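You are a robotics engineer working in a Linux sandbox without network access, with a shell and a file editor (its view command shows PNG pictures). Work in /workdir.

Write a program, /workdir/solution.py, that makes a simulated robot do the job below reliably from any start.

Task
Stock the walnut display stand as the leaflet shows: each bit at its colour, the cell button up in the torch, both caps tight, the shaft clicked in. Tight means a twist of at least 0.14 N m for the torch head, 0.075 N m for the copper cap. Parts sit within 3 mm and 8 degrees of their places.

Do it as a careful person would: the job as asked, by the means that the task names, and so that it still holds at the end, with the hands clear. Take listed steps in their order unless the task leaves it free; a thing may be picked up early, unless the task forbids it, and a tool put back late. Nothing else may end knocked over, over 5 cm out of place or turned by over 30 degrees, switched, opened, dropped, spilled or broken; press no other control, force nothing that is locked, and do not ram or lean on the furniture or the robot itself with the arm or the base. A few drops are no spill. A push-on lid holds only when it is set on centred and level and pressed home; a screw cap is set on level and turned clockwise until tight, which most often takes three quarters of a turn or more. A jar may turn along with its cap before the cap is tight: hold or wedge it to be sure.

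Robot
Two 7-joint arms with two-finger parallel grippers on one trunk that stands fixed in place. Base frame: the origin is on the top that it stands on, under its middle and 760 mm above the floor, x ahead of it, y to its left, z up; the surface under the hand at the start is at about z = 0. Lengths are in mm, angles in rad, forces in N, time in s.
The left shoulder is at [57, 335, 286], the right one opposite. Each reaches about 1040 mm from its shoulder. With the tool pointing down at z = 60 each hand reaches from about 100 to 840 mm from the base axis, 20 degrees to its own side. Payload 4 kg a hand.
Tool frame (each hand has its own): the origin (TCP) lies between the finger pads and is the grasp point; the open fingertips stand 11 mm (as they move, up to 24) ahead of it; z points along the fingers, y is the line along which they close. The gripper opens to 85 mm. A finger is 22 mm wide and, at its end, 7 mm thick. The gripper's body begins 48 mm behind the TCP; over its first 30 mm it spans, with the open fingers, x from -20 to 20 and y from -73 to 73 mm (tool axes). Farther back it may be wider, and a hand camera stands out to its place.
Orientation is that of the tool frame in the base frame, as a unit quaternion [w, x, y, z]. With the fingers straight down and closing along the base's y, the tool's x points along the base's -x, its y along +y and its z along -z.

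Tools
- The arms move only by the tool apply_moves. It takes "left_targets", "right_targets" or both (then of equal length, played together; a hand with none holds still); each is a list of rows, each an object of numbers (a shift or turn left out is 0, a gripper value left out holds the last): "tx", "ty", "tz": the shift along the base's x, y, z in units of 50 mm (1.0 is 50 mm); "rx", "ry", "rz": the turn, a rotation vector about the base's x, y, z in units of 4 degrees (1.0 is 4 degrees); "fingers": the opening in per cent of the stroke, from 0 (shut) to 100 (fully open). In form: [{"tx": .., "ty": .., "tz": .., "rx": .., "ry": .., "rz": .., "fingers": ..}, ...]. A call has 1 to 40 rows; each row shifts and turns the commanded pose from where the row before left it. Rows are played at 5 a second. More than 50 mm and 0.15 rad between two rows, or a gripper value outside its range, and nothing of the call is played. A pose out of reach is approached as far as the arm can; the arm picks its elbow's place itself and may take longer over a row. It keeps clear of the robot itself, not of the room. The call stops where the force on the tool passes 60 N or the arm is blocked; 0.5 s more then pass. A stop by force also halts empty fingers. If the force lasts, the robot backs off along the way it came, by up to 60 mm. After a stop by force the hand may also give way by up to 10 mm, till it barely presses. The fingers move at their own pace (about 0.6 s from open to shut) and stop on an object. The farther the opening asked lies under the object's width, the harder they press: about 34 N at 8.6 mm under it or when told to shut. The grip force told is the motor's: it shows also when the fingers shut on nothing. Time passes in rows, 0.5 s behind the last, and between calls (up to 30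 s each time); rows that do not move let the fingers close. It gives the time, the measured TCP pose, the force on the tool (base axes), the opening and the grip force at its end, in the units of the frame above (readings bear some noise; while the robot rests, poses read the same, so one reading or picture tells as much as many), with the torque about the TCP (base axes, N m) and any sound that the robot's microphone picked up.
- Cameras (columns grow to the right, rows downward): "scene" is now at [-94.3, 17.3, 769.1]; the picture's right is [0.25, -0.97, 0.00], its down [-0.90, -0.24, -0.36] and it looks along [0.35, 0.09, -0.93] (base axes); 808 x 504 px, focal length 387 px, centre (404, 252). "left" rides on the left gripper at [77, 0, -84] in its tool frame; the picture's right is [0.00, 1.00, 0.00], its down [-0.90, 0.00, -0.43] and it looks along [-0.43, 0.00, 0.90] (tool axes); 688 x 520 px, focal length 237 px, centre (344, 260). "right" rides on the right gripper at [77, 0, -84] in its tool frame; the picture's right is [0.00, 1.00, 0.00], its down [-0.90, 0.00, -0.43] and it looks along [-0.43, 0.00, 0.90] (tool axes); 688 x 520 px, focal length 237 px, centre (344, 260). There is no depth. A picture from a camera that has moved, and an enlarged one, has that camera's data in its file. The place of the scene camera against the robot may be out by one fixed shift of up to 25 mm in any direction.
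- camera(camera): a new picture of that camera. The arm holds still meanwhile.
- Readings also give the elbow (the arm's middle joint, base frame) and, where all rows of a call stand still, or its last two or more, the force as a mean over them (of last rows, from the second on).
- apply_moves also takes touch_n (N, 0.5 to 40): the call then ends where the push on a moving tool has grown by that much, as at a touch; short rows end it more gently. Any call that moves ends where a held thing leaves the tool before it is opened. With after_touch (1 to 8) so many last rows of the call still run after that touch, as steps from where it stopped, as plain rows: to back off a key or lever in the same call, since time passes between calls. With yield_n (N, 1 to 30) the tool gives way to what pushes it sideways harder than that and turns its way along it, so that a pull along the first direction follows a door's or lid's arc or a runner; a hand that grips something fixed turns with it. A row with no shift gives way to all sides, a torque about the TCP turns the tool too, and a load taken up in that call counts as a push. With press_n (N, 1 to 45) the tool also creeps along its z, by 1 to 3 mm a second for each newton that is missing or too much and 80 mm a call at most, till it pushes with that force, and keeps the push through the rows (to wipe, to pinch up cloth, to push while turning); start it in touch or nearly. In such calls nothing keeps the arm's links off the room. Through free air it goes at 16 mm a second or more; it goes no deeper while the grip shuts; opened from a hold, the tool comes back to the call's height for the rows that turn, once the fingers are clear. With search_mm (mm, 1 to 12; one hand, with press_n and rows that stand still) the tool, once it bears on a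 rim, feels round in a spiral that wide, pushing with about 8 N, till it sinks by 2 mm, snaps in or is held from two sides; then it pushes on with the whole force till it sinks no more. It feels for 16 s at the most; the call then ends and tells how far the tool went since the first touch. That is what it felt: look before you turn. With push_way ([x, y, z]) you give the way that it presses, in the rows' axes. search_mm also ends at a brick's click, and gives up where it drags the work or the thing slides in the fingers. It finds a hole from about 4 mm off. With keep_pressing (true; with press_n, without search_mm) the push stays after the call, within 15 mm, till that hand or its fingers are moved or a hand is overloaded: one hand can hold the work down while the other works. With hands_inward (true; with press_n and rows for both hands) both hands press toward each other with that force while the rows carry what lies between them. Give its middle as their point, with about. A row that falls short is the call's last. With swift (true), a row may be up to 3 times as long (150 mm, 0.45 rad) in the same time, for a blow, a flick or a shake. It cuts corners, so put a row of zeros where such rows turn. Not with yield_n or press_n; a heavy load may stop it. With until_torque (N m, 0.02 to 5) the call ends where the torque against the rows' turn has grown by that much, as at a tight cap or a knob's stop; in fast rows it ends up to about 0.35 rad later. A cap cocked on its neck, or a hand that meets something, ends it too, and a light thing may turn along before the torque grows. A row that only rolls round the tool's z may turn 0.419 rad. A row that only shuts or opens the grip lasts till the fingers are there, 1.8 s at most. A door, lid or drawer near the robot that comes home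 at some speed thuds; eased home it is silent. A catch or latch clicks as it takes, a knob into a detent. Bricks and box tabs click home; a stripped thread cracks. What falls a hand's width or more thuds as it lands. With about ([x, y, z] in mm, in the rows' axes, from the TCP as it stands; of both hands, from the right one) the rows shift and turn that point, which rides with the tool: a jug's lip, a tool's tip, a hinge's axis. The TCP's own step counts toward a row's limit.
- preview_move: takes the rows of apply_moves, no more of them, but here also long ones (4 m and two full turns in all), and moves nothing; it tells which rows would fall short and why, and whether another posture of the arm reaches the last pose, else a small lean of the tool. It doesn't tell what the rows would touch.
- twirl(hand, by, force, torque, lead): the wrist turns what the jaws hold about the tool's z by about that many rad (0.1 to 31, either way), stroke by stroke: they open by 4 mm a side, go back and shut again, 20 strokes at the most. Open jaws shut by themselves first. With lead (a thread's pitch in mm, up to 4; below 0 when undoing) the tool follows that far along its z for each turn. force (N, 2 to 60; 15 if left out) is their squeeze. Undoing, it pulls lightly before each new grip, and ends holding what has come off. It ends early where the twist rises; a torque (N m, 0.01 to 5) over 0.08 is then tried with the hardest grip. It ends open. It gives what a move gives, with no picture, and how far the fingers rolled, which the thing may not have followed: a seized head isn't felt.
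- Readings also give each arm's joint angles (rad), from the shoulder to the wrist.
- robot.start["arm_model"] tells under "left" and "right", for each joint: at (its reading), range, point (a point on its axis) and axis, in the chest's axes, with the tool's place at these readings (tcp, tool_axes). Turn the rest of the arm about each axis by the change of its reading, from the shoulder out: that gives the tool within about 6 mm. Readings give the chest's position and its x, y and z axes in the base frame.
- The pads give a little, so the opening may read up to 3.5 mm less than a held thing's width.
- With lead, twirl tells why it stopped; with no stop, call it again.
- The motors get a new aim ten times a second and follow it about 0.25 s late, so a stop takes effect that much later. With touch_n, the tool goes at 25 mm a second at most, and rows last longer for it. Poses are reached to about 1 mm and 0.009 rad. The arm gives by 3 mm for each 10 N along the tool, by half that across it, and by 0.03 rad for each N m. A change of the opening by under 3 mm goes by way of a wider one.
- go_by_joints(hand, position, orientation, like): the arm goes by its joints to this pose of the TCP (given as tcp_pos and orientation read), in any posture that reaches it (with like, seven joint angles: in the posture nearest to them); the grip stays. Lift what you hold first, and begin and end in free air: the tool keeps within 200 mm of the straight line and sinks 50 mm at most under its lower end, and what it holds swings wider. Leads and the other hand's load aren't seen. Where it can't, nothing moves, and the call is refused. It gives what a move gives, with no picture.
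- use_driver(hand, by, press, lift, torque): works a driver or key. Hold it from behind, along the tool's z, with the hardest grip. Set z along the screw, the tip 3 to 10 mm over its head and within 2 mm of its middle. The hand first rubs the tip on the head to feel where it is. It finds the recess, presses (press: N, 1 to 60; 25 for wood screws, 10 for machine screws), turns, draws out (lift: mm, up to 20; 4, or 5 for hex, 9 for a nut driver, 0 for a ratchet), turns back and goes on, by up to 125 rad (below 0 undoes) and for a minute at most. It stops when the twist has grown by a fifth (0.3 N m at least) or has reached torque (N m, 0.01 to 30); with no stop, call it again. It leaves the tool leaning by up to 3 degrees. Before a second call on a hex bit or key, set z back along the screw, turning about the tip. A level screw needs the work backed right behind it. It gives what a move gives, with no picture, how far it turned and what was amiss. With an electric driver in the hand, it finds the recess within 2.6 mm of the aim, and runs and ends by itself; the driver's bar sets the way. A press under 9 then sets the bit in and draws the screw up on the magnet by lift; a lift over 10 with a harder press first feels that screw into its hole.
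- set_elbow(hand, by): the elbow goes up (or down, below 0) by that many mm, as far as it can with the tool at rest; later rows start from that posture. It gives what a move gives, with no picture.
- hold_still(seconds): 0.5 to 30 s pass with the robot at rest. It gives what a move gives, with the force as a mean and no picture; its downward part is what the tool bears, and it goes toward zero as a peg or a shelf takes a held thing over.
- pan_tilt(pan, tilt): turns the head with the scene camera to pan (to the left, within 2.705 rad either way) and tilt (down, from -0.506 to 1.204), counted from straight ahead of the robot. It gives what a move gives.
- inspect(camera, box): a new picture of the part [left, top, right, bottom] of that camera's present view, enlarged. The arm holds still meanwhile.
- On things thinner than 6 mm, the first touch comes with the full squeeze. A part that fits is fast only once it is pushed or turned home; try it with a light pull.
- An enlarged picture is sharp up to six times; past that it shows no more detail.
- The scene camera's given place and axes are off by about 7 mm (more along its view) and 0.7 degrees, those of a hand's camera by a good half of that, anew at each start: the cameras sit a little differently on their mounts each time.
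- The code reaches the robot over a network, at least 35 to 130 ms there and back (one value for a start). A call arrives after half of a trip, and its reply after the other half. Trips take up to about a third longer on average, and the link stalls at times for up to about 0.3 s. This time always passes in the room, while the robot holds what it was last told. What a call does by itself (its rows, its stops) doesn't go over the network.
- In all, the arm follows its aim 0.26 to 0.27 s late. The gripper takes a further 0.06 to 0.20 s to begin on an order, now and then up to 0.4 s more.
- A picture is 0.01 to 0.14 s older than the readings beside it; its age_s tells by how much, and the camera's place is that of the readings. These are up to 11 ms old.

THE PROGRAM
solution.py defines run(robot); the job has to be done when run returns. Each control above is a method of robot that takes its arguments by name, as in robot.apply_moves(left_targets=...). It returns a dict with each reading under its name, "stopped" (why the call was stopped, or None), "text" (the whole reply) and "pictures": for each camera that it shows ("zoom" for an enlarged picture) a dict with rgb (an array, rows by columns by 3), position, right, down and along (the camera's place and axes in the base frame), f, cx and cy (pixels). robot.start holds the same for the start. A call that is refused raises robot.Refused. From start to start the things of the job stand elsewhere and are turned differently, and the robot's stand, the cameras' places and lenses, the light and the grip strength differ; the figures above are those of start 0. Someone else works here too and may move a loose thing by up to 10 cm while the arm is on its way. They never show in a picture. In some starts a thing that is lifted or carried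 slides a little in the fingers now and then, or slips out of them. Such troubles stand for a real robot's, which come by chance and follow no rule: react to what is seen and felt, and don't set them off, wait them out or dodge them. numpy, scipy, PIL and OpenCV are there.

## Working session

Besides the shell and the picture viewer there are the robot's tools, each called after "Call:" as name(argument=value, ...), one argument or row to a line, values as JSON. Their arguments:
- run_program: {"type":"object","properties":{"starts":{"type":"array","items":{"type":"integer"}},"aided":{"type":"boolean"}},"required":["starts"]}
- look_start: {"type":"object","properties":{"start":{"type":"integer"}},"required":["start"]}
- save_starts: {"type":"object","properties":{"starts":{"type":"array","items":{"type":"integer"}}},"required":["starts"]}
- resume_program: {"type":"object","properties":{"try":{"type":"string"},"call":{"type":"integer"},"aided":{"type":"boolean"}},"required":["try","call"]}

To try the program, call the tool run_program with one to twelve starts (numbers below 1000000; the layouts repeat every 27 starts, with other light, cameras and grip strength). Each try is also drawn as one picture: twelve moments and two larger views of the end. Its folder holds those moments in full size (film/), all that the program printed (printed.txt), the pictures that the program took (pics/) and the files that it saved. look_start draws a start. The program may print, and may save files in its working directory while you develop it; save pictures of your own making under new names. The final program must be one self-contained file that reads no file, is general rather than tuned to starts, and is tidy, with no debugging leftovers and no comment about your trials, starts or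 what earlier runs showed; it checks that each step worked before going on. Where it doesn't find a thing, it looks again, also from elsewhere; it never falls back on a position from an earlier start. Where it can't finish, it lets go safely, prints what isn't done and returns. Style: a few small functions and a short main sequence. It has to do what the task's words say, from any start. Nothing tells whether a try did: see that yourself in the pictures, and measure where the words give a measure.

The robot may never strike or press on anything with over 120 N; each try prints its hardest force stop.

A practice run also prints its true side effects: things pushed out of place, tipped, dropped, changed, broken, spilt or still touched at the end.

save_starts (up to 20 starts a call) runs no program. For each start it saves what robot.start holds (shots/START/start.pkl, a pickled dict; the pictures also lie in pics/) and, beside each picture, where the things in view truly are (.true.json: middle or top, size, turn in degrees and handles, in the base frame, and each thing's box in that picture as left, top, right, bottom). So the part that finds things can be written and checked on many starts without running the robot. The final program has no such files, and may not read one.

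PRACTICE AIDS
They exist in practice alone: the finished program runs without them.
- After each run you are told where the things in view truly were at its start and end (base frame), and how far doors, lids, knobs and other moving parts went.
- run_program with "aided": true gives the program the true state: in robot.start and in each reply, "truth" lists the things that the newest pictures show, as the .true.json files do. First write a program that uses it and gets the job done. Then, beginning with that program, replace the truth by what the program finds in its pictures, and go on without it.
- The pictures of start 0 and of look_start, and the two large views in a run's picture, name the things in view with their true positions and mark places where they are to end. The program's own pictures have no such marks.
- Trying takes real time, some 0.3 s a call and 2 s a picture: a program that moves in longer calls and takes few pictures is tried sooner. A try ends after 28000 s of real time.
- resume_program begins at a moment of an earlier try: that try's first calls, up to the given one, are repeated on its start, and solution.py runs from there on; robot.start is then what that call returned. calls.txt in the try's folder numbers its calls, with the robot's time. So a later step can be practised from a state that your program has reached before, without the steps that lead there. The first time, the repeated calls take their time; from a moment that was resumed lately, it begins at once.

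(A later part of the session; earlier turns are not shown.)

Call:
run_program(
  starts=[190,191,193,194,196,197,198,201,202,203,204,207],
  aided=true,
)

```text
start 190: the program ran to its end; ended at 1366 s after 623 calls; force stops 0; side effects: none; picture: runs/033_start190/film.png
truly, at the start (base frame, mm): walnut display stand middle [259.0, -15.0, 16.0], turned -87.0 degrees; torch barrel middle [513.0, -258.0, 36.0], turned 36.0 degrees; driver handle middle [470.0, 262.0, 39.0], turned -86.0 degrees; copper capsule middle [241.0, -339.0, 26.0], turned -19.0 degrees; pocket pen middle [315.0, -277.0, 65.0], turned -90.0 degrees; mini pry bar middle [335.0, -305.0, 55.0], turned -90.0 degrees; purple cell middle [331.0, -245.0, 38.0], turned -90.0 degrees; bit rail middle [192.0, 235.0, 27.0], turned -89.0 degrees; long red bit middle [233.0, 236.0, 30.0], turned -89.0 degrees; long orange bit middle [272.0, 194.0, 30.0], turned -89.0 degrees; long green bit middle [232.0, 278.0, 30.0], turned -89.0 degrees; long white bit middle [234.0, 194.0, 30.0], turned -89.0 degrees; brass token middle [215.0, -292.0, 23.0], turned -90.0 degrees; torch head middle [273.0, -209.0, 34.0], turned -90.0 degrees; extension shaft middle [315.0, 207.0, 36.0], turned -89.0 degrees; copper cap middle [269.0, -257.0, 28.0], turned -90.0 degrees
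truly, at the end (base frame, mm): walnut display stand middle [259.0, -15.0, 16.0], turned -87.0 degrees; torch barrel middle [281.0, 88.0, 46.0], turned -150.0 degrees; driver handle middle [284.0, 36.0, 49.0], turned 93.0 degrees; copper capsule middle [287.0, -14.0, 36.0], turned 86.0 degrees; pocket pen middle [290.0, -62.0, 70.0], turned -57.0 degrees; mini pry bar middle [292.0, -114.0, 60.0], turned -87.0 degrees; bit rail middle [229.0, 38.0, 34.0], turned -87.0 degrees; long red bit middle [229.0, 90.0, 54.0], turned -72.0 degrees; long orange bit middle [230.0, 69.0, 54.0], turned 123.0 degrees; long yellow bit middle [230.0, 48.0, 54.0], turned 138.0 degrees; long green bit middle [232.0, 27.0, 54.0], turned -147.0 degrees; long blue bit middle [233.0, 7.0, 54.0], turned 153.0 degrees; long white bit middle [234.0, -14.0, 54.0], turned -147.0 degrees; brass compass middle [234.0, -65.0, 35.0], turned -87.0 degrees; brass token middle [237.0, -121.0, 40.0], turned -87.0 degrees; torch head middle [281.0, 88.0, 89.0], turned -89.0 degrees
1366s The stand is stocked.

start 191: the program ran to its end; ended at 1205 s after 557 calls; force stops 0; side effects: none; picture: runs/033_start191/film.png
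truly, at the start (base frame, mm): walnut display stand middle [211.0, 44.0, 16.0], turned -51.0 degrees; torch barrel middle [329.0, -155.0, 41.0], turned -90.0 degrees; driver handle middle [397.0, 307.0, 39.0], turned 92.0 degrees; copper capsule middle [467.0, -270.0, 26.0], turned 179.0 degrees; pocket pen middle [315.0, -227.0, 65.0], turned -90.0 degrees; mini pry bar middle [335.0, -255.0, 55.0], turned -90.0 degrees; purple cell middle [471.0, -192.0, 33.0], turned -8.0 degrees; bit rail middle [210.0, 275.0, 27.0], turned -90.0 degrees; long red bit middle [251.0, 275.0, 30.0], turned -90.0 degrees; long orange bit middle [289.0, 233.0, 30.0], turned -90.0 degrees; long yellow bit middle [289.0, 317.0, 30.0], turned -90.0 degrees; long green bit middle [251.0, 317.0, 30.0], turned -90.0 degrees; long blue bit middle [289.0, 275.0, 30.0], turned -90.0 degrees; long white bit middle [251.0, 233.0, 30.0], turned -90.0 degrees; brass compass middle [217.0, -171.0, 28.0], turned -90.0 degrees; brass token middle [215.0, -242.0, 23.0], turned -90.0 degrees
truly, at the end (base frame, mm): walnut display stand middle [211.0, 44.0, 16.0], turned -51.0 degrees; torch barrel middle [168.0, 140.0, 46.0], turned -114.0 degrees; driver handle middle [201.0, 101.0, 49.0], turned -51.0 degrees; copper capsule middle [233.0, 61.0, 36.0], turned -176.0 degrees; pocket pen middle [263.0, 23.0, 70.0], turned -51.0 degrees; mini pry bar middle [296.0, -17.0, 60.0], turned -51.0 degrees; bit rail middle [157.0, 68.0, 34.0], turned -51.0 degrees; long red bit middle [125.0, 111.0, 54.0], turned 160.0 degrees; long orange bit middle [139.0, 94.0, 54.0], turned -81.0 degrees; long yellow bit middle [152.0, 78.0, 54.0], turned 174.0 degrees; long green bit middle [165.0, 61.0, 54.0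], turned -171.0 degrees; long blue bit middle [179.0, 45.0, 54.0], turned -171.0 degrees; long white bit middle [192.0, 29.0, 54.0], turned -111.0 degrees; brass compass middle [220.0, -12.0, 35.0], turned -51.0 degrees; brass token middle [255.0, -55.0, 40.0], turned -51.0 degrees; torch head middle [168.0, 140.0, 89.0], turned 80.0 degrees
479s torch head: the torch head was missed by the fingers
1205s The stand is stocked.

start 193: the program ran to its end; ended at 1608 s after 693 calls; force stops 0; side effects: none; picture: runs/033_start193/film.png
truly, at the start (base frame, mm): walnut display stand middle [249.0, -80.0, 16.0], turned -86.0 degrees; torch barrel middle [398.0, -318.0, 36.0], turned 71.0 degrees; driver handle middle [477.0, 194.0, 39.0], turned 162.0 degrees; copper capsule middle [356.0, -389.0, 26.0], turned -178.0 degrees; pocket pen middle [315.0, -327.0, 65.0], turned -90.0 degrees; mini pry bar middle [335.0, -355.0, 55.0], turned -90.0 degrees; purple cell middle [331.0, -295.0, 38.0], turned -90.0 degrees; bit rail middle [186.0, 164.0, 27.0], turned -84.0 degrees; long red bit middle [227.0, 168.0, 30.0], turned -84.0 degrees; long orange bit middle [269.0, 130.0, 30.0], turned -84.0 degrees; long yellow bit middle [260.0, 214.0, 30.0], turned -84.0 degrees; long green bit middle [223.0, 210.0, 30.0], turned -84.0 degrees; long blue bit middle [264.0, 172.0, 30.0], turned -84.0 degrees; long white bit middle [231.0, 126.0, 30.0], turned -84.0 degrees; brass compass middle [217.0, -271.0, 28.0], turned -90.0 degrees; brass token middle [215.0, -342.0, 23.0], turned -90.0 degrees
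truly, at the end (base frame, mm): walnut display stand middle [249.0, -80.0, 16.0], turned -86.0 degrees; torch barrel middle [269.0, 24.0, 46.0], turned 91.0 degrees; driver handle middle [274.0, -27.0, 49.0], turned -26.0 degrees; copper capsule middle [277.0, -77.0, 36.0], turned -30.0 degrees; pocket pen middle [281.0, -126.0, 70.0], turned -56.0 degrees; mini pry bar middle [285.0, -177.0, 60.0], turned -86.0 degrees; purple cell middle [269.0, 25.0, 48.0], turned 37.0 degrees; bit rail middle [218.0, -27.0, 34.0], turned -85.0 degrees; long red bit middle [216.0, 25.0, 54.0], turned -71.0 degrees; long orange bit middle [218.0, 4.0, 54.0], turned 124.0 degrees; long yellow bit middle [220.0, -16.0, 54.0], turned -101.0 degrees; long green bit middle [221.0, -38.0, 54.0], turned -145.0 degrees; long blue bit middle [222.0, -58.0, 54.0], turned -85.0 degrees; long white bit middle [224.0, -79.0, 54.0], turned -146.0 degrees; brass compass middle [225.0, -129.0, 35.0], turned -86.0 degrees; brass token middle [229.0, -185.0, 40.0], turned -86.0 degrees
405s Not seen so far: copper capsule
673s cell: the cell was missed by the fingers
1608s The stand is stocked.

start 194: the program ran to its end; ended at 1281 s after 567 calls; force stops 0; side effects: none; picture: runs/033_start194/film.png
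truly, at the start (base frame, mm): walnut display stand middle [195.0, -11.0, 16.0], turned 118.0 degrees; torch barrel middle [338.0, 121.0, 36.0], turned -64.0 degrees; driver handle middle [375.0, 262.0, 39.0], turned -124.0 degrees; copper capsule middle [449.0, -319.0, 26.0], turned -72.0 degrees; pocket pen middle [314.0, -276.0, 65.0], turned -89.0 degrees; mini pry bar middle [335.0, -304.0, 55.0], turned -89.0 degrees; purple cell middle [389.0, -252.0, 33.0], turned 162.0 degrees; bit rail middle [203.0, 226.0, 27.0], turned -87.0 degrees; long red bit middle [244.0, 228.0, 30.0], turned -87.0 degrees; long orange bit middle [284.0, 188.0, 30.0], turned -87.0 degrees; long yellow bit middle [280.0, 272.0, 30.0], turned -87.0 degrees; long green bit middle [242.0, 270.0, 30.0], turned -87.0 degrees; long blue bit middle [282.0, 230.0, 30.0], turned -87.0 degrees; long white bit middle [246.0, 186.0, 30.0], turned -87.0 degrees; brass compass middle [215.0, -222.0, 28.0], turned -89.0 degrees; brass token middle [214.0, -292.0, 23.0], turned -89.0 degrees
truly, at the end (base frame, mm): walnut display stand middle [195.0, -11.0, 16.0], turned 118.0 degrees; torch barrel middle [219.0, -114.0, 46.0], turned -63.0 degrees; driver handle middle [193.0, -68.0, 49.0], turned -122.0 degrees; copper capsule middle [170.0, -24.0, 36.0], turned 115.0 degrees; pocket pen middle [148.0, 18.0, 70.0], turned -31.0 degrees; mini pry bar middle [122.0, 64.0, 60.0], turned 118.0 degrees; purple cell middle [218.0, -114.0, 48.0], turned -106.0 degrees; bit rail middle [245.0, -46.0, 34.0], turned 118.0 degrees; long red bit middle [268.0, -93.0, 54.0], turned -91.0 degrees; long orange bit middle [258.0, -75.0, 54.0], turned -107.0 degrees; long yellow bit middle [248.0, -56.0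, 54.0], turned -107.0 degrees; long green bit middle [238.0, -38.0, 54.0], turned 88.0 degrees; long blue bit middle [228.0, -19.0, 54.0], turned -121.0 degrees; long white bit middle [218.0, -1.0, 54.0], turned -61.0 degrees; brass compass middle [196.0, 43.0, 35.0], turned 118.0 degrees; brass token middle [170.0, 91.0, 40.0], turned 118.0 degrees
1281s The stand is stocked.

start 196: the program ran to its end; ended at 2108 s after 717 calls; force stops 0; side effects: none; picture: runs/033_start196/film.png
truly, at the start (base frame, mm): walnut display stand middle [258.0, 1.0, 16.0], turned -88.0 degrees; torch barrel middle [329.0, -205.0, 41.0], turned -90.0 degrees; driver handle middle [418.0, 290.0, 39.0], turned 12.0 degrees; copper capsule middle [314.0, -339.0, 26.0], turned -142.0 degrees; pocket pen middle [315.0, -277.0, 65.0], turned -90.0 degrees; mini pry bar middle [335.0, -305.0, 55.0], turned -90.0 degrees; purple cell middle [459.0, -249.0, 33.0], turned 135.0 degrees; bit rail middle [185.0, 232.0, 27.0], turned -92.0 degrees; long red bit middle [225.0, 231.0, 30.0], turned -92.0 degrees; long orange bit middle [262.0, 187.0, 30.0], turned -92.0 degrees; long yellow bit middle [265.0, 271.0, 30.0], turned -92.0 degrees; long green bit middle [227.0, 273.0, 30.0], turned -92.0 degrees; long blue bit middle [263.0, 229.0, 30.0], turned -92.0 degrees; long white bit middle [224.0, 189.0, 30.0], turned -92.0 degrees; brass compass middle [217.0, -221.0, 28.0], turned -90.0 degrees; brass token middle [215.0, -292.0, 23.0], turned -90.0 degrees
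truly, at the end (base frame, mm): walnut display stand middle [258.0, 1.0, 16.0], turned -88.0 degrees; torch barrel middle [282.0, 104.0, 46.0], turned -90.0 degrees; driver handle middle [285.0, 52.0, 49.0], turned 32.0 degrees; copper capsule middle [286.0, 2.0, 36.0], turned -92.0 degrees; pocket pen middle [291.0, -48.0, 70.0], turned -54.0 degrees; mini pry bar middle [289.0, -137.0, 3.0], turned -89.0 degrees; bit rail middle [221.0, 123.0, 40.0], turned -82.0 degrees; long red bit middle [225.0, 231.0, 30.0], turned -92.0 degrees; long orange bit middle [262.0, 187.0, 30.0], turned -92.0 degrees; long yellow bit middle [265.0, 271.0, 30.0], turned -92.0 degrees; long green bit middle [227.0, 273.0, 30.0], turned -92.0 degrees; long blue bit middle [263.0, 229.0, 30.0], turned -92.0 degrees; long white bit middle [226.0, 189.0, 30.0], turned -94.0 degrees; brass compass middle [217.0, -221.0, 28.0], turned -90.0 degrees; brass token middle [215.0, -292.0, 23.0], turned -90.0 degrees; torch head middle [282.0, 104.0, 89.0], turned -90.0 degrees
699s pen: the pen is not where it was
921s pry bar: the pry bar had to be pushed clear
994s pry bar: the pry bar is where no hand can get at it
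1136s pry bar: the pry bar had to be pushed clear
1250s pry bar: the pry bar had to be pushed clear
1326s pry bar: the pry bar is where no hand can get at it
1418s pry bar: the pry bar is where no hand can get at it
1512s pry bar: the pry bar is where no hand can get at it
1610s pry bar: the pry bar is where no hand can get at it
1732s pry bar: the pry bar had to be pushed clear
1844s pry bar: the pry bar had to be pushed clear
1917s pry bar: the pry bar is where no hand can get at it
2067s Not seen so far: bit rail
2108s Not seen so far: bit rail
RuntimeError('too many mishaps')

start 197: the program ran to its end; ended at 2207 s after 807 calls; force stops 0; side effects: none; picture: runs/033_start197/film.png
truly, at the start (base frame, mm): walnut display stand middle [250.0, 46.0, 16.0], turned -95.0 degrees; torch barrel middle [329.0, -155.0, 41.0], turned -90.0 degrees; driver handle middle [352.0, 72.0, 39.0], turned 0.0 degrees; copper capsule middle [253.0, -290.0, 26.0], turned 71.0 degrees; pocket pen middle [315.0, -227.0, 65.0], turned -90.0 degrees; mini pry bar middle [335.0, -255.0, 55.0], turned -90.0 degrees; purple cell middle [371.0, -195.0, 33.0], turned 134.0 degrees; bit rail middle [195.0, 273.0, 27.0], turned -88.0 degrees; long red bit middle [236.0, 275.0, 30.0], turned -88.0 degrees; long orange bit middle [275.0, 234.0, 30.0], turned -88.0 degrees; long yellow bit middle [272.0, 318.0, 30.0], turned -88.0 degrees; long green bit middle [234.0, 317.0, 30.0], turned -88.0 degrees; long blue bit middle [274.0, 276.0, 30.0], turned -88.0 degrees; long white bit middle [237.0, 233.0, 30.0], turned -88.0 degrees; brass compass middle [217.0, -171.0, 28.0], turned -90.0 degrees; brass token middle [215.0, -242.0, 23.0], turned -90.0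 degrees
truly, at the end (base frame, mm): walnut display stand middle [250.0, 46.0, 16.0], turned -95.0 degrees; torch barrel middle [287.0, 145.0, 46.0], turned -98.0 degrees; driver handle middle [283.0, 94.0, 49.0], turned 85.0 degrees; copper capsule middle [278.0, 44.0, 36.0], turned 80.0 degrees; pocket pen middle [275.0, -4.0, 70.0], turned -50.0 degrees; mini pry bar middle [270.0, -55.0, 60.0], turned -95.0 degrees; purple cell middle [287.0, 145.0, 48.0], turned 25.0 degrees; bit rail middle [228.0, 103.0, 34.0], turned -95.0 degrees; long red bit middle [235.0, 155.0, 54.0], turned -79.0 degrees; long orange bit middle [233.0, 134.0, 54.0], turned 115.0 degrees; long yellow bit middle [235.0, 188.0, 3.0], turned -80.0 degrees; long green bit middle [230.0, 92.0, 54.0], turned -153.0 degrees; long blue bit middle [228.0, 71.0, 54.0], turned 146.0 degrees; long white bit middle [226.0, 50.0, 54.0], turned -155.0 degrees; brass compass middle [220.0, 1.0, 35.0], turned -95.0 degrees; brass token middle [215.0, -55.0, 40.0], turned -95.0 degrees
1038s yellow bit: the yellow bit had to be pushed clear
1109s yellow bit: the yellow bit is where no hand can get at it
1207s yellow bit: the yellow bit is where no hand can get at it
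1306s yellow bit: the yellow bit is where no hand can get at it
1455s yellow bit: the yellow bit had to be pushed clear
1518s yellow bit: the yellow bit is where no hand can get at it
1617s yellow bit: the yellow bit is where no hand can get at it
1716s yellow bit: the yellow bit is where no hand can get at it
1815s yellow bit: the yellow bit is where no hand can get at it
1919s yellow bit: the yellow bit is where no hand can get at it
2020s yellow bit: the yellow bit is where no hand can get at it
2207s Not done: yellow bit

start 198: the program ran to its end; ended at 1236 s after 564 calls; force stops 0; side effects: none; picture: runs/033_start198/film.png
truly, at the start (base frame, mm): walnut display stand middle [244.0, -6.0, 16.0], turned -63.0 degrees; torch barrel middle [329.0, -205.0, 41.0], turned -90.0 degrees; driver handle middle [398.0, 244.0, 39.0], turned -17.0 degrees; copper capsule middle [269.0, -301.0, 31.0], turned -90.0 degrees; pocket pen middle [315.0, -277.0, 65.0], turned -90.0 degrees; mini pry bar middle [335.0, -305.0, 55.0], turned -90.0 degrees; purple cell middle [437.0, -284.0, 33.0], turned -4.0 degrees; bit rail middle [210.0, 225.0, 27.0], turned -90.0 degrees; long red bit middle [251.0, 225.0, 30.0], turned -90.0 degrees; long orange bit middle [289.0, 183.0, 30.0], turned -90.0 degrees; long yellow bit middle [289.0, 267.0, 30.0], turned -90.0 degrees; long green bit middle [251.0, 267.0, 30.0], turned -90.0 degrees; long blue bit middle [289.0, 225.0, 30.0], turned -90.0 degrees; long white bit middle [251.0, 183.0, 30.0], turned -90.0 degrees; brass compass middle [217.0, -221.0, 28.0], turned -90.0 degrees; brass token middle [215.0, -292.0, 23.0], turned -90.0 degrees
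truly, at the end (base frame, mm): walnut display stand middle [244.0, -6.0, 16.0], turned -63.0 degrees; torch barrel middle [222.0, 98.0, 46.0], turned 176.0 degrees; driver handle middle [245.0, 51.0, 49.0], turned -4.0 degrees; copper capsule middle [268.0, 7.0, 36.0], turned -7.0 degrees; pocket pen middle [291.0, -36.0, 70.0], turned -48.0 degrees; mini pry bar middle [316.0, -81.0, 60.0], turned -63.0 degrees; purple cell middle [222.0, 98.0, 48.0], turned -99.0 degrees; bit rail middle [195.0, 29.0, 34.0], turned -63.0 degrees; long red bit middle [172.0, 77.0, 54.0], turned -168.0 degrees; long orange bit middle [183.0, 58.0, 54.0], turned -93.0 degrees; long yellow bit middle [192.0, 40.0, 54.0], turned -76.0 degrees; long green bit middle [202.0, 21.0, 54.0], turned -138.0 degrees; long blue bit middle [211.0, 3.0, 54.0], turned 177.0 degrees; long white bit middle [220.0, -16.0, 54.0], turned -123.0 degrees; brass compass middle [242.0, -61.0, 35.0], turned -63.0 degrees; brass token middle [267.0, -111.0, 40.0], turned -63.0 degrees
1045s Not seen so far: yellow bit
1236s The stand is stocked.

start 201: the program ran to its end; ended at 1787 s after 821 calls; force stops 0; side effects: none; picture: runs/033_start201/film.png
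truly, at the start (base frame, mm): walnut display stand middle [190.0, 35.0, 16.0], turned -98.0 degrees; torch barrel middle [387.0, -211.0, 36.0], turned 4.0 degrees; driver handle middle [397.0, 327.0, 39.0], turned 121.0 degrees; copper capsule middle [351.0, -256.0, 26.0], turned -32.0 degrees; pocket pen middle [265.0, -227.0, 65.0], turned -90.0 degrees; mini pry bar middle [285.0, -255.0, 55.0], turned -90.0 degrees; purple cell middle [300.0, -109.0, 33.0], turned -172.0 degrees; bit rail middle [146.0, 282.0, 27.0], turned -87.0 degrees; long orange bit middle [227.0, 244.0, 30.0], turned -87.0 degrees; long yellow bit middle [223.0, 328.0, 30.0], turned -87.0 degrees; long blue bit middle [225.0, 286.0, 30.0], turned -87.0 degrees; brass compass middle [167.0, -171.0, 28.0], turned -90.0 degrees; brass token middle [165.0, -242.0, 23.0], turned -90.0 degrees; torch head middle [223.0, -159.0, 34.0], turned -90.0 degrees; extension shaft middle [270.0, 258.0, 36.0], turned -87.0 degrees; copper cap middle [219.0, -207.0, 28.0], turned -90.0 degrees
truly, at the end (base frame, mm): walnut display stand middle [190.0, 35.0, 16.0], turned -98.0 degrees; driver handle middle [225.0, 81.0, 49.0], turned 20.0 degrees; pocket pen middle [211.0, -16.0, 70.0], turned -98.0 degrees; mini pry bar middle [204.0, -67.0, 60.0], turned -98.0 degrees; purple cell middle [232.0, 132.0, 48.0], turned -159.0 degrees; bit rail middle [170.0, 93.0, 34.0], turned -98.0 degrees; long orange bit middle [178.0, 124.0, 54.0], turned 128.0 degrees; long yellow bit middle [174.0, 104.0, 54.0], turned -174.0 degrees; long blue bit middle [168.0, 62.0, 54.0], turned 144.0 degrees; brass compass middle [156.0, -9.0, 35.0], turned -97.0 degrees; brass token middle [148.0, -63.0, 40.0],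 turned -98.0 degrees; extension shaft middle [225.0, 81.0, 104.0], turned -98.0 degrees; copper cap middle [218.0, 31.0, 63.0], turned -103.0 degrees; tin lid middle [420.0, -550.0, 57.0], turned -90.0 degrees; steel parts dish middle [310.0, 455.0, 21.0], turned -90.0 degrees; screw test block middle [230.0, -550.0, 10.0], turned -84.0 degrees
952s Not seen so far: orange bit
992s Not seen so far: orange bit
1517s white bit: the white bit is not where it was
1575s Not seen so far: white bit
1602s Not seen so far: white bit
1731s Not seen so far: white bit
1787s Not done: white bit

start 202: the program ran to its end; ended at 1252 s after 560 calls; force stops 0; side effects: none; picture: runs/033_start202/film.png
truly, at the start (base frame, mm): walnut display stand middle [269.0, -28.0, 16.0], turned -95.0 degrees; torch barrel middle [372.0, -280.0, 36.0], turned -178.0 degrees; driver handle middle [322.0, 151.0, 39.0], turned 10.0 degrees; copper capsule middle [437.0, -310.0, 26.0], turned 7.0 degrees; pocket pen middle [315.0, -277.0, 65.0], turned -90.0 degrees; mini pry bar middle [335.0, -305.0, 55.0], turned -90.0 degrees; purple cell middle [448.0, -253.0, 33.0], turned -76.0 degrees; bit rail middle [187.0, 227.0, 27.0], turned -87.0 degrees; long red bit middle [228.0, 229.0, 30.0], turned -87.0 degrees; long orange bit middle [268.0, 189.0, 30.0], turned -87.0 degrees; long yellow bit middle [264.0, 273.0, 30.0], turned -87.0 degrees; long green bit middle [226.0, 271.0, 30.0], turned -87.0 degrees; long blue bit middle [266.0, 231.0, 30.0], turned -87.0 degrees; long white bit middle [230.0, 187.0, 30.0], turned -87.0 degrees; brass compass middle [217.0, -221.0, 28.0], turned -90.0 degrees; brass token middle [215.0, -290.0, 23.0], turned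 -90.0 degrees
truly, at the end (base frame, mm): walnut display stand middle [269.0, -28.0, 16.0], turned -95.0 degrees; torch barrel middle [305.0, 71.0, 46.0], turned -158.0 degrees; driver handle middle [301.0, 20.0, 49.0], turned 84.0 degrees; copper capsule middle [296.0, -30.0, 36.0], turned -41.0 degrees; pocket pen middle [292.0, -79.0, 70.0], turned -50.0 degrees; mini pry bar middle [288.0, -129.0, 60.0], turned -95.0 degrees; bit rail middle [247.0, 29.0, 34.0], turned -95.0 degrees; long red bit middle [255.0, 81.0, 54.0], turned 159.0 degrees; long orange bit middle [253.0, 60.0, 54.0], turned 115.0 degrees; long yellow bit middle [250.0, 39.0, 54.0], turned -110.0 degrees; long green bit middle [249.0, 18.0, 54.0], turned -155.0 degrees; long blue bit middle [247.0, -4.0, 54.0], turned 146.0 degrees; long white bit middle [246.0, 3.0, 67.0], turned -145.0 degrees; brass compass middle [238.0, -73.0, 35.0], turned -95.0 degrees; brass token middle [233.0, -127.0, 40.0], turned -95.0 degrees; torch head middle [305.0, 71.0, 89.0], turned -95.0 degrees
1021s Not seen so far: white bit
1058s Not seen so far: white bit
1189s Not seen so far: white bit
1252s Not done: white bit

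start 203: the program ran to its end; ended at 1548 s after 684 calls; force stops 0; side effects: none; picture: runs/033_start203/film.png
truly, at the start (base frame, mm): walnut display stand middle [254.0, -28.0, 16.0], turned -86.0 degrees; torch barrel middle [385.0, -290.0, 36.0], turned 116.0 degrees; driver handle middle [462.0, 277.0, 39.0], turned 82.0 degrees; pocket pen middle [315.0, -277.0, 65.0], turned -90.0 degrees; mini pry bar middle [335.0, -305.0, 55.0], turned -90.0 degrees; purple cell middle [331.0, -245.0, 38.0], turned -90.0 degrees; bit rail middle [187.0, 217.0, 27.0], turned -90.0 degrees; long red bit middle [228.0, 216.0, 30.0], turned -90.0 degrees; long orange bit middle [266.0, 174.0, 30.0], turned -90.0 degrees; long yellow bit middle [266.0, 258.0, 30.0], turned -90.0 degrees; long green bit middle [228.0, 258.0, 30.0], turned -90.0 degrees; long blue bit middle [266.0, 216.0, 30.0], turned -90.0 degrees; long white bit middle [228.0, 174.0, 30.0], turned -90.0 degrees; brass compass middle [217.0, -221.0, 28.0], turned -90.0 degrees; torch head middle [273.0, -209.0, 34.0], turned -90.0 degrees; extension shaft middle [310.0, 186.0, 36.0], turned -90.0 degrees
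truly, at the end (base frame, mm): walnut display stand middle [254.0, -28.0, 16.0], turned -86.0 degrees; torch barrel middle [274.0, 76.0, 46.0], turned 153.0 degrees; driver handle middle [278.0, 24.0, 49.0], turned -86.0 degrees; pocket pen middle [285.0, -74.0, 70.0], turned -26.0 degrees; mini pry bar middle [289.0, -125.0, 60.0], turned 94.0 degrees; purple cell middle [274.0, 75.0, 48.0], turned -79.0 degrees; long red bit middle [222.0, 77.0, 54.0], turned 169.0 degrees; long orange bit middle [223.0, 56.0, 54.0], turned 124.0 degrees; long yellow bit middle [225.0, 35.0, 54.0], turned 138.0 degrees; long green bit middle [227.0, 14.0, 54.0], turned -145.0 degrees; long blue bit middle [228.0, -7.0, 54.0], turned 154.0 degrees; long white bit middle [230.0, -28.0, 54.0], turned -146.0 degrees; brass compass middle [231.0, -78.0, 35.0], turned -86.0 degrees; brass token middle [235.0, -134.0, 40.0], turned -86.0 degrees; torch head middle [274.0, 76.0, 89.0], turned -88.0 degrees; extension shaft middle [278.0, 24.0, 104.0], turned -85.0 degrees
893s pry bar: the pry bar is where no hand can get at it
977s pry bar: the pry bar is where no hand can get at it
1548s The stand is stocked.

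start 204: the program ran to its end; ended at 1885 s after 651 calls; force stops 0; side effects: threadlocker tipped; threadlocker was pushed out of place; picture: runs/033_start204/film.png
truly, at the start (base frame, mm): walnut display stand middle [270.0, -14.0, 16.0], turned -85.0 degrees; torch barrel middle [440.0, -267.0, 36.0], turned 65.0 degrees; driver handle middle [423.0, 253.0, 39.0], turned -43.0 degrees; copper capsule middle [193.0, -340.0, 26.0], turned 93.0 degrees; pocket pen middle [315.0, -277.0, 65.0], turned -90.0 degrees; mini pry bar middle [335.0, -305.0, 55.0], turned -90.0 degrees; purple cell middle [331.0, -245.0, 38.0], turned -90.0 degrees; bit rail middle [188.0, 240.0, 27.0], turned -96.0 degrees; long red bit middle [229.0, 236.0, 30.0], turned -96.0 degrees; long orange bit middle [262.0, 190.0, 30.0], turned -96.0 degrees; long yellow bit middle [271.0, 274.0, 30.0], turned -96.0 degrees; long green bit middle [233.0, 278.0, 30.0], turned -96.0 degrees; long blue bit middle [266.0, 232.0, 30.0], turned -96.0 degrees; long white bit middle [224.0, 194.0, 30.0], turned -96.0 degrees; brass compass middle [217.0, -221.0, 28.0], turned -90.0 degrees; brass token middle [215.0, -292.0, 23.0], turned -90.0 degrees
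truly, at the end (base frame, mm): walnut display stand middle [270.0, -14.0, 16.0], turned -85.0 degrees; torch barrel middle [288.0, 90.0, 46.0], turned 93.0 degrees; driver handle middle [293.0, 39.0, 49.0], turned -145.0 degrees; copper capsule middle [298.0, -11.0, 36.0], turned -90.0 degrees; pocket pen middle [302.0, -60.0, 70.0], turned -55.0 degrees; mini pry bar middle [280.0, -188.0, 22.0], turned 133.0 degrees; purple cell middle [288.0, 91.0, 48.0], turned -84.0 degrees; bit rail middle [188.0, 240.0, 27.0], turned -96.0 degrees; long red bit middle [229.0, 236.0, 30.0], turned -96.0 degrees; long orange bit middle [262.0, 190.0, 30.0], turned -96.0 degrees; long yellow bit middle [271.0, 274.0, 30.0], turned -96.0 degrees; long green bit middle [233.0, 278.0, 30.0], turned -96.0 degrees; long blue bit middle [266.0, 232.0, 30.0], turned -96.0 degrees; long white bit middle [224.0, 194.0, 30.0], turned -96.0 degrees; brass compass middle [217.0, -221.0, 28.0], turned -90.0 degrees; brass token middle [215.0, -292.0, 23.0], turned -90.0 degrees
651s extension shaft: the extension shaft had to be pushed clear
757s extension shaft: the extension shaft was missed by the fingers
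816s Not seen so far: extension shaft
849s Not seen so far: extension shaft
1079s extension shaft: the extension shaft was missed by the fingers
1154s Not seen so far: extension shaft
1181s Not seen so far: extension shaft
1361s extension shaft: the extension shaft was missed by the fingers
1423s Not seen so far: extension shaft
1453s Not seen so far: extension shaft
1583s Not seen so far: extension shaft
1718s pry bar: the pry bar is where no hand can get at it
1798s pry bar: the pry bar is where no hand can get at it
1885s pry bar: the pry bar is where no hand can get at it
RuntimeError('too many mishaps')

start 207: the program ran to its end; ended at 1367 s after 606 calls; force stops 0; side effects: none; picture: runs/033_start207/film.png
truly, at the start (base frame, mm): walnut display stand middle [262.0, -12.0, 16.0], turned -109.0 degrees; torch barrel middle [329.0, -205.0, 41.0], turned -90.0 degrees; driver handle middle [470.0, 271.0, 39.0], turned -117.0 degrees; copper capsule middle [255.0, -342.0, 26.0], turned 174.0 degrees; pocket pen middle [315.0, -277.0, 65.0], turned -90.0 degrees; mini pry bar middle [335.0, -305.0, 55.0], turned -90.0 degrees; purple cell middle [456.0, -251.0, 33.0], turned -118.0 degrees; bit rail middle [210.0, 225.0, 27.0], turned -90.0 degrees; long red bit middle [251.0, 225.0, 30.0], turned -90.0 degrees; long orange bit middle [289.0, 183.0, 30.0], turned -90.0 degrees; long yellow bit middle [289.0, 267.0, 30.0], turned -90.0 degrees; long green bit middle [251.0, 267.0, 30.0], turned -90.0 degrees; long blue bit middle [289.0, 225.0, 30.0], turned -90.0 degrees; long white bit middle [251.0, 183.0, 30.0], turned -90.0 degrees; brass compass middle [217.0, -221.0, 28.0], turned -90.0 degrees; brass token middle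 [215.0, -292.0, 23.0], turned -90.0 degrees
truly, at the end (base frame, mm): walnut display stand middle [262.0, -12.0, 16.0], turned -109.0 degrees; torch barrel middle [322.0, 75.0, 46.0], turned -112.0 degrees; driver handle middle [305.0, 26.0, 49.0], turned -170.0 degrees; copper capsule middle [288.0, -21.0, 36.0], turned -174.0 degrees; pocket pen middle [273.0, -66.0, 70.0], turned -5.0 degrees; mini pry bar middle [256.0, -116.0, 60.0], turned -110.0 degrees; bit rail middle [255.0, 48.0, 34.0], turned -109.0 degrees; long red bit middle [275.0, 97.0, 54.0], turned -80.0 degrees; long orange bit middle [268.0, 77.0, 54.0], turned 101.0 degrees; long yellow bit middle [261.0, 57.0, 54.0], turned 113.0 degrees; long green bit middle [254.0, 38.0, 54.0], turned -169.0 degrees; long blue bit middle [247.0, 18.0, 54.0], turned -110.0 degrees; long white bit middle [241.0, -2.0, 54.0], turned -169.0 degrees; brass compass middle [220.0, -47.0, 35.0], turned -109.0 degrees; brass token middle [201.0, -101.0, 40.0], turned -109.0 degrees; torch head middle [322.0, 75.0, 89.0], turned -96.0 degrees
1037s Not seen so far: yellow bit
1081s Not seen so far: yellow bit
1367s The stand is stocked.
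```

```bash
cd /workdir/dev; cat lg; cat lh; grep -n -E "FORCED|PRINT|=====" ../runs/033_start204/log.txt | cut -c1-130
```

```text
#!/bin/bash
# lg run from to
awk -v a=${2:-0} -v b=${3:-9999} '{n=substr($0,2,4)+0} substr($0,1,1)!="[" || (n>=a && n<=b)' /workdir/runs/$1/log.txt | grep -v '^ \|^Traceback\|^$' | sed -E 's/ [0-9.]+s$//; s/stopped in row/@/; s/ \((left|right) hand\)//; s/ apply / /; s/ +/ /g; s/, /,/g' | cut -c1-${W:-250}
#!/bin/bash
# high-level log
W=${W:-190} /workdir/dev/lg "$@" | grep -v '\] [lr] \(apply\|[0-9]\|go_by\)' | grep -v 'preview\|find_board stand\|slide \(beige\|grey\|leaflet\|stand\) *t*r*a*y* 0.[3-9]\|take_aim'
68:[ 57  126.8] ===== torch barrel
90:[ 74  168.4] ===== driver handle
119:[ 97  203.2] ===== copper capsule
148:[119  234.9] ===== cell
167:[135  259.8] ===== copper cap
208:[170  396.3] ===== torch head
249:[205  537.4] ===== extension shaft
259:[214  548.0] FORCED DROP
262:[216  551.1] PRINT extension shaft: the extension shaft slipped out of the fingers
295:[246  651.3] PRINT extension shaft: the extension shaft had to be pushed clear
335:[283  756.7] PRINT extension shaft: the extension shaft was missed by the fingers
357:[308  815.9] PRINT Not seen so far: extension shaft
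373:[319  848.7] PRINT Not seen so far: extension shaft
436:[380 1079.0] PRINT extension shaft: the extension shaft was missed by the fingers
460:[408 1154.0] PRINT Not seen so far: extension shaft
475:[416 1180.9] PRINT Not seen so far: extension shaft
532:[470 1361.4] PRINT extension shaft: the extension shaft was missed by the fingers
555:[497 1422.6] PRINT Not seen so far: extension shaft
569:[505 1453.4] PRINT Not seen so far: extension shaft
603:[547 1583.4] PRINT Not seen so far: extension shaft
604:[547 1583.4] ===== pen
624:[564 1620.4] ===== pry bar
633:[573 1635.8] FORCED DROP
636:[575 1639.8] PRINT pry bar: the pry bar slipped out of the fingers
671:[600 1717.7] PRINT pry bar: the pry bar is where no hand can get at it
707:[626 1798.2] PRINT pry bar: the pry bar is where no hand can get at it
742:[651 1885.2] PRINT pry bar: the pry bar is where no hand can get at it
```

```bash
cd /workdir/dev; sed -n 375,625p src/b_vision.py
```

```text
    return guesses


def find_board(views, thing, riders=(), taken=(), yaws=range(0, 360, 3), lift=0):
    """Finds the stand, a tray or the leaflet away from the things taken; gives its support."""
    whole = len(dotted(sides_of(thing.lines + thing.holes), 2.5)[0])
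    fits = [(0, thing.local)]
    for guess in board_guesses(views, thing, yaws):
        if any(norm((guess - other.pose)[:3, 3]) < 100 for other in taken):
            continue
        thing.put(None, guess)
        score = slide(views, thing, riders, (7, 7, 4, 2), riders=riders, lift=lift)
        shown = sum(len(visible_edges(view, thing, [])[0]) for view in views) / whole
        fits.append((score * min(shown / 0.7, 1), thing.pose))
    score, thing.local = max(fits, key=lambda fit: fit[0])
    return score


def colours(view):
    """Hue in degrees, saturation and value of each pixel; dark pixels count as pale."""
    return cv2.cvtColor((view.rgb * view.lens.gains + 30).astype(np.float32) / 255, cv2.COLOR_RGB2HSV)


def likeness(view, colour):
    """How much each pixel is of a colour, from 0 to 1."""
    hue, leeway, least = colour
    hues, saturations, _ = cv2.split(colours(view))
    off = (hues - hue + 180) % 360 - 180
    return np.exp(-(off / leeway) ** 4) * np.clip((saturations - least) / 0.12 + 0.5, 0, 1)


def novelty(view, earlier=None, gone=()):
    """How much each pixel differs from an earlier picture, from 0 to 1.

    Without one, and where it shows solids that are gone, a pixel is compared with those round it.
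    """
    before = cv2.medianBlur(view.rgb.astype(np.uint8), 81).astype(np.float32)
    if earlier:
        kept = ~view.mask(gone, 4)
        before[kept] = earlier.sample(earlier.rgb, earlier.project(view.spots(15)))[kept]
    now, before = np.sqrt(view.rgb + 15), np.sqrt(before + 15)
    step = now - np.clip(now, cv2.erode(before, None), cv2.dilate(before, None))
    grey = step.mean(2, keepdims=True)
    size = norm(grey + 2 * (step - grey), axis=2)
    return size ** 2 / (size ** 2 + 1)


def cue(view, marks, ignored):
    """A view with layers for outlines: whether a pixel counts, whether it may be the part's, its colour."""
    valid = np.pad(~view.mask(view.robot() + ignored, 2)[1:-1, 1:-1], 1)
    root = np.sqrt(cv2.GaussianBlur(view.rgb, (0, 0), view.focal / 900) + 15)
    tones = 2 * root - root.mean(2, keepdims=True)
    return view, np.dstack([valid, marks * valid]).astype(np.float32), tones


def without_long_patches(view, marks, part):
    """Clears the patches that are much longer than the part can look."""
    _, patches, stats, _ = cv2.connectedComponentsWithStats((marks > 0.3).astype(np.uint8), connectivity=4)
    too_long = np.hypot(*stats[:, 2:4].T) > 2.2 * norm(part.size) * view.focal / view.eye[2, 3]
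    return marks * (1 - cv2.dilate((too_long[patches] & (patches > 0)).astype(np.uint8), None))


def marked_spots(cues, part):
    """Points over the table at which the cues meet in a patch of about the part's width, best first."""
    points = np.stack(np.meshgrid(range(20, 660, 4), range(-596, 600, 4), range(3, 60, 8), indexing="ij"), -1)
    total, blur = 0, np.median(part.size) / 4
    for view, layers, _ in cues:
        sharp, broad = (cv2.GaussianBlur(layers, (0, 0), sigma) for sigma in (blur, 3 * blur + 3))
        sharp[..., 1] -= sharp[..., 0] * broad[..., 1] / (broad[..., 0] + 0.01)
        total = total + view.sample(sharp, view.project(points))
    merit = total[..., 1] / (total[..., 0] + 1)
    while merit.max() > 0.05:
        spot = points[np.unravel_index(merit.argmax(), merit.shape)]
        merit[norm(points - spot, axis=3) < 15 + part.size.max() / 2] = 0
        yield spot


@functools.lru_cache(None)
def outlines(part):
    """300 directions round a part and, as seen from each, 40 points on its outline with their normals."""
    heights, angles = np.linspace(-0.997, 0.997, 300), 2.39996 * np.arange(300)
    towards = np.c_[np.sqrt(1 - heights ** 2)[:, None] * np.c_[np.cos(angles), np.sin(angles)], heights]
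    solids, table = [solid - part.centre for solid in part.solids], []
    for toward in towards:
        points, directions = dotted(np.vstack([prism_edges(solid, 1e4 * toward) for solid in solids]), 0.5)
        normals = unit(np.cross(directions, toward))
        points, normals, plane = np.vstack([points, points]), np.vstack([normals, -normals]), null_space([toward])
        beside = np.insert((points + 0.4 * normals) @ plane, 2, 1, axis=1)
        outside = np.all([(beside @ ConvexHull(solid @ plane).equations.T).max(1) > 0.2 for solid in solids], 0)
        weights = np.cumsum(outside * np.tile(norm(np.cross(directions, toward), axis=1), 2))
        chosen = np.searchsorted(weights, (np.arange(40) + 0.5) / 40 * weights[-1])
        table.append([points[chosen], normals[chosen]])
    return towards, np.array(table)


def outline_scores(cues, part, turns, middles, width):
    """For many poses of a part: how well the marks end, and the colours change, across its outline."""
    towards, table = outlines(part)
    total, count = 0, 40
    for view, layers, tones in cues:
        toward = np.einsum("ni,nij->nj", view.eye[:3, 3] - middles, turns)
        points, normals = np.moveaxis(table[(toward @ towards.T).argmax(1)] @ turns[:, None].swapaxes(2, 3), 1, 0)
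        across = max(width, 1.2 * view.eye[2, 3] / view.focal)
        inner, outer = (view.project(middles[:, None] + points + by * normals)
                        for by in (-min(across, part.size.min() / 2), across))
        step = np.sum((view.sample(tones, inner) - view.sample(tones, outer)) ** 2, axis=2)
        inner, outer = view.sample(layers, inner), view.sample(layers, outer)
        valid = inner[..., 0] * outer[..., 0]
        total = total + np.sum(valid * (inner[..., 1] - outer[..., 1] + 0.6 * step / (step + 6)), axis=1)
        count = count + valid.sum(1)
    return total / count


def outline_fits(cues, part, spot, others):
    """Poses near a spot in which the part's outline fits the cues, with their scores, the best first.

    Swarms of poses on the foot, on the head and lying in eight directions each breed their best.
    Ten swarms rest flat on the table or a board; ten more may lean.
    """
    random = np.random.default_rng(0)
    boards = board_solids(others)
    cues = [(view, *layers) for view, *layers in cues if view.shows(spot)]
    rests = [(0, 0), (0, 180), *((yaw, 90) for yaw in range(0, 360, 45))]
    angles = np.c_[np.repeat(rests * 2, 48, axis=0), random.uniform(0, 360, 960)]
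    leans, middles = np.arange(960) >= 480, np.tile(spot, (960, 1))
    for spread in np.geomspace(1, 0.03, 16):
        play = np.c_[14 + 90 * (angles[:, 1] % 180 == 0), 14 * leans, leans + 20]
        angles = angles + random.normal(0, spread, (960, 3)) * play
        turns = Rotation.from_euler("ZYZ", angles, degrees=True).as_matrix()
        middles = middles + np.einsum("nij,nj->ni", turns, random.normal(0, spread * (3 + part.size / 6), (960, 3)))
        lowest = middles[:, 2] + (turns[:, 2] @ (part.corners - part.centre).T).min(1)
        middles[:, 2] += np.where(leans, np.clip(lowest, 0, 45), floor_under(middles, boards)) - lowest
        scores = outline_scores(cues, part, turns, middles, 7 * np.sqrt(spread)) * (1 - 0.1 * leans)
        best = np.argsort(-scores.reshape(20, 48))[:, :6] + 48 * np.arange(20)[:, None]
        angles, middles = angles[np.repeat(best, 8)], middles[np.repeat(best, 8)]
    poses = [rigid(middle, turn) @ rigid(-part.centre)
             for middle, turn in zip(middles[::48], Rotation.from_matrix(turns[best[:, 0]]).as_rotvec())]
    return sorted(zip(scores[best[:, 0]], poses), key=lambda fit: -fit[0])


def floor_under(points, solids):
    """The height of the table, or of the highest of the solids, at points."""
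    return np.max([block[-1] * (distances(points, block)[0] == 0) for block in footprints(solids)], 0, initial=0)


def nearness(part, point):
    """1 where a part got lost, and a little less far from there."""
    return 1 if part.last is None else 1 - min(norm((point - part.last)[:2]), 600) / 3000


def sightings(cues, part, others):
    """The middles of up to three places where the part may be, the likeliest first."""
    fits = [outline_fits(cues, part, spot, others)[0] for spot in itertools.islice(marked_spots(cues, part), 12)]
    fits = [(score, apply(where, part.centre)) for score, where in fits]
    fits = sorted(((score * nearness(part, middle), middle) for score, middle in fits), key=lambda fit: -fit[0])
    places = []
    for score, middle in fits:
        if score > 0.7 * fits[0][0] and all(norm(middle - place) > 25 for place in places):
            places.append(middle)
    return places[:3]


def examine(cues, views, part, spot, others):
    """Fits the part near a spot of which there are enlarged views; gives how sure that is, from 0 to 1."""
    parts = solids_of(thing for thing in others if isinstance(thing, Part))
    fits = outline_fits(cues + [cue(view, 0, parts) for view in views], part, spot, others)
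    guesses = []
    for score, where in fits:
        if score > 0.8 * fits[0][0] and all(where[:3, 2] @ guess[:3, 2] < 0.99 for guess in guesses):
            guesses.append(where)
    flipped = guesses[0] @ part.lookalike(180, 0)
    homes = [on.pose @ at for on, at in part.places(others) if norm(apply(on.pose @ at, part.centre) - spot) < 35]
    score = fit_freely(views, part, others, [*guesses[:4], flipped, *homes])
    return (score + outline_scores(cues, part, part.pose[None, :3, :3], part.middle[None], 1.2)[0]) / 2


def fit_freely(views, part, others, guesses):
    """Gives the part that pose near the guesses which explains most edges; gives its support."""
    def fit(guess, reaches, floor):
        part.put(None, guess)
        axes = part.pose @ rigid(part.centre)
        adjust([(view, part) for view in views], [(part, axes, (2, 2, 2, 4, 4, 8))], others, reaches)
        total, count = tally(views, [part], others)
        sunk = max(floor - part.heights.min() - 1.5, 0)
        return total - (0.3 + 0.04 * sunk) * count, part.pose, floor

    fits = []
    for guess, roll in itertools.product(guesses, {24: (0,), 6: (0, 20, 40), 2: (0, 90, 180, 270)}[part.faces]):
        guess = guess @ part.lookalike(0, roll)
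        corners = apply(guess, part.corners)
        floor = min(corners[:, 2].min(), floor_under(corners, board_solids(others)).max())
        fits.append(fit(guess, (2, 1.2), max(floor, 0)))
    fits = [fit(where, (1.2, 0.8), floor) for _, where, floor in sorted(fits, key=lambda fit: -fit[0])[:3]]
    part.local = max(fits, key=lambda fit: fit[0])[1]
    return support(views, [part], others)


def bare(view, things):
    """The pixels that show known things, or the plain table that they stand on."""
    root = np.sqrt(view.rgb + 15)
    root = cv2.GaussianBlur(root, (0, 0), 1) - cv2.GaussianBlur(root, (0, 0), 6)
    steep = norm(np.dstack(np.gradient(root, axis=(0, 1))), axis=2) > 0.13
    known = view.mask(solids_of(things), 4)
    _, patches = cv2.connectedComponents(known | 1 - cv2.dilate(steep.astype(np.uint8), None), connectivity=4)
    return np.isin(patches, patches[known])


def map_clutter(views, things, screen):
    """How high unknown things may be: space is free where the views see through it to bare table."""
    heights = np.arange(3, 130, 6)
    points = (GROUND[:, :, None] + np.outer(heights, [0, 0, 1])).reshape(-1, 3)
    free = seen = 0
    for view in views:
        pixels = view.project(points)
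        shown = ~view.covers(view.mask(view.robot() + screen, 4), pixels)
        free, seen = free + (shown & view.covers(bare(view, things), pixels)), seen + shown
    taken = (free <= seen / 4).reshape(*GROUND.shape[:2], -1)
    taken[(GROUND[..., 0] > 570) | (np.abs(GROUND[..., 1]) > 560)] = True   # too far off to tell glass from air
    return grey_opening(6 * np.cumprod(taken, axis=2).sum(2), 2)


def needle_turn(view, compass):
    """By how many degrees the compass is turned from its supposed pose, if its needle shows that clearly."""
    points = np.vstack([ring(radius, 72) for radius in range(2, 11)])
    red, green, _ = view.sample(view.rgb, view.project(apply(compass.pose, level(points, 16.5)))).T
    halves = [points[half] @ [1, 1j] for half in (green < 0.55 * red, red < 0.45 * np.median(red))]
    if not all(15 < len(half) < 150 for half in halves):
        return 0
    turn = np.angle((halves[0].mean() - halves[1].mean()) * np.exp(-1j * NEEDLE * DEG)) / DEG
    return turn if abs(turn) > 5 else 0


def side_colour(view, part):
    """The colour of the side of a part's first solid that faces the camera, as a point in a plane."""
    centre = apply(part.pose, part.solids[0].mean(0))
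    toward = unit((view.eye[:3, 3] - centre) * [1, 1, 0])
    return spot_colour(view, centre + toward * part.size[1] / 2 + np.outer(np.arange(-6, 3), [0, 0, 1]))


def dot_colour(view, rail, x):
    """The same for the bright dot beside one of the rail's holes."""
    points = apply(rail.pose, level(np.mgrid[-7:8, -2:3].reshape(2, -1).T, 16, x, -6))
    return spot_colour(view, points[np.argsort(-view.sample(view.rgb, view.project(points)).max(1))[:15]])


def spot_colour(view, points):
    hue, saturation, _ = view.sample(colours(view), view.project(points)).T
    tint = np.minimum(saturation / 0.3, 1) * np.exp(1j * hue * DEG)
    return np.median(tint.real) + 1j * np.median(tint.imag)
```

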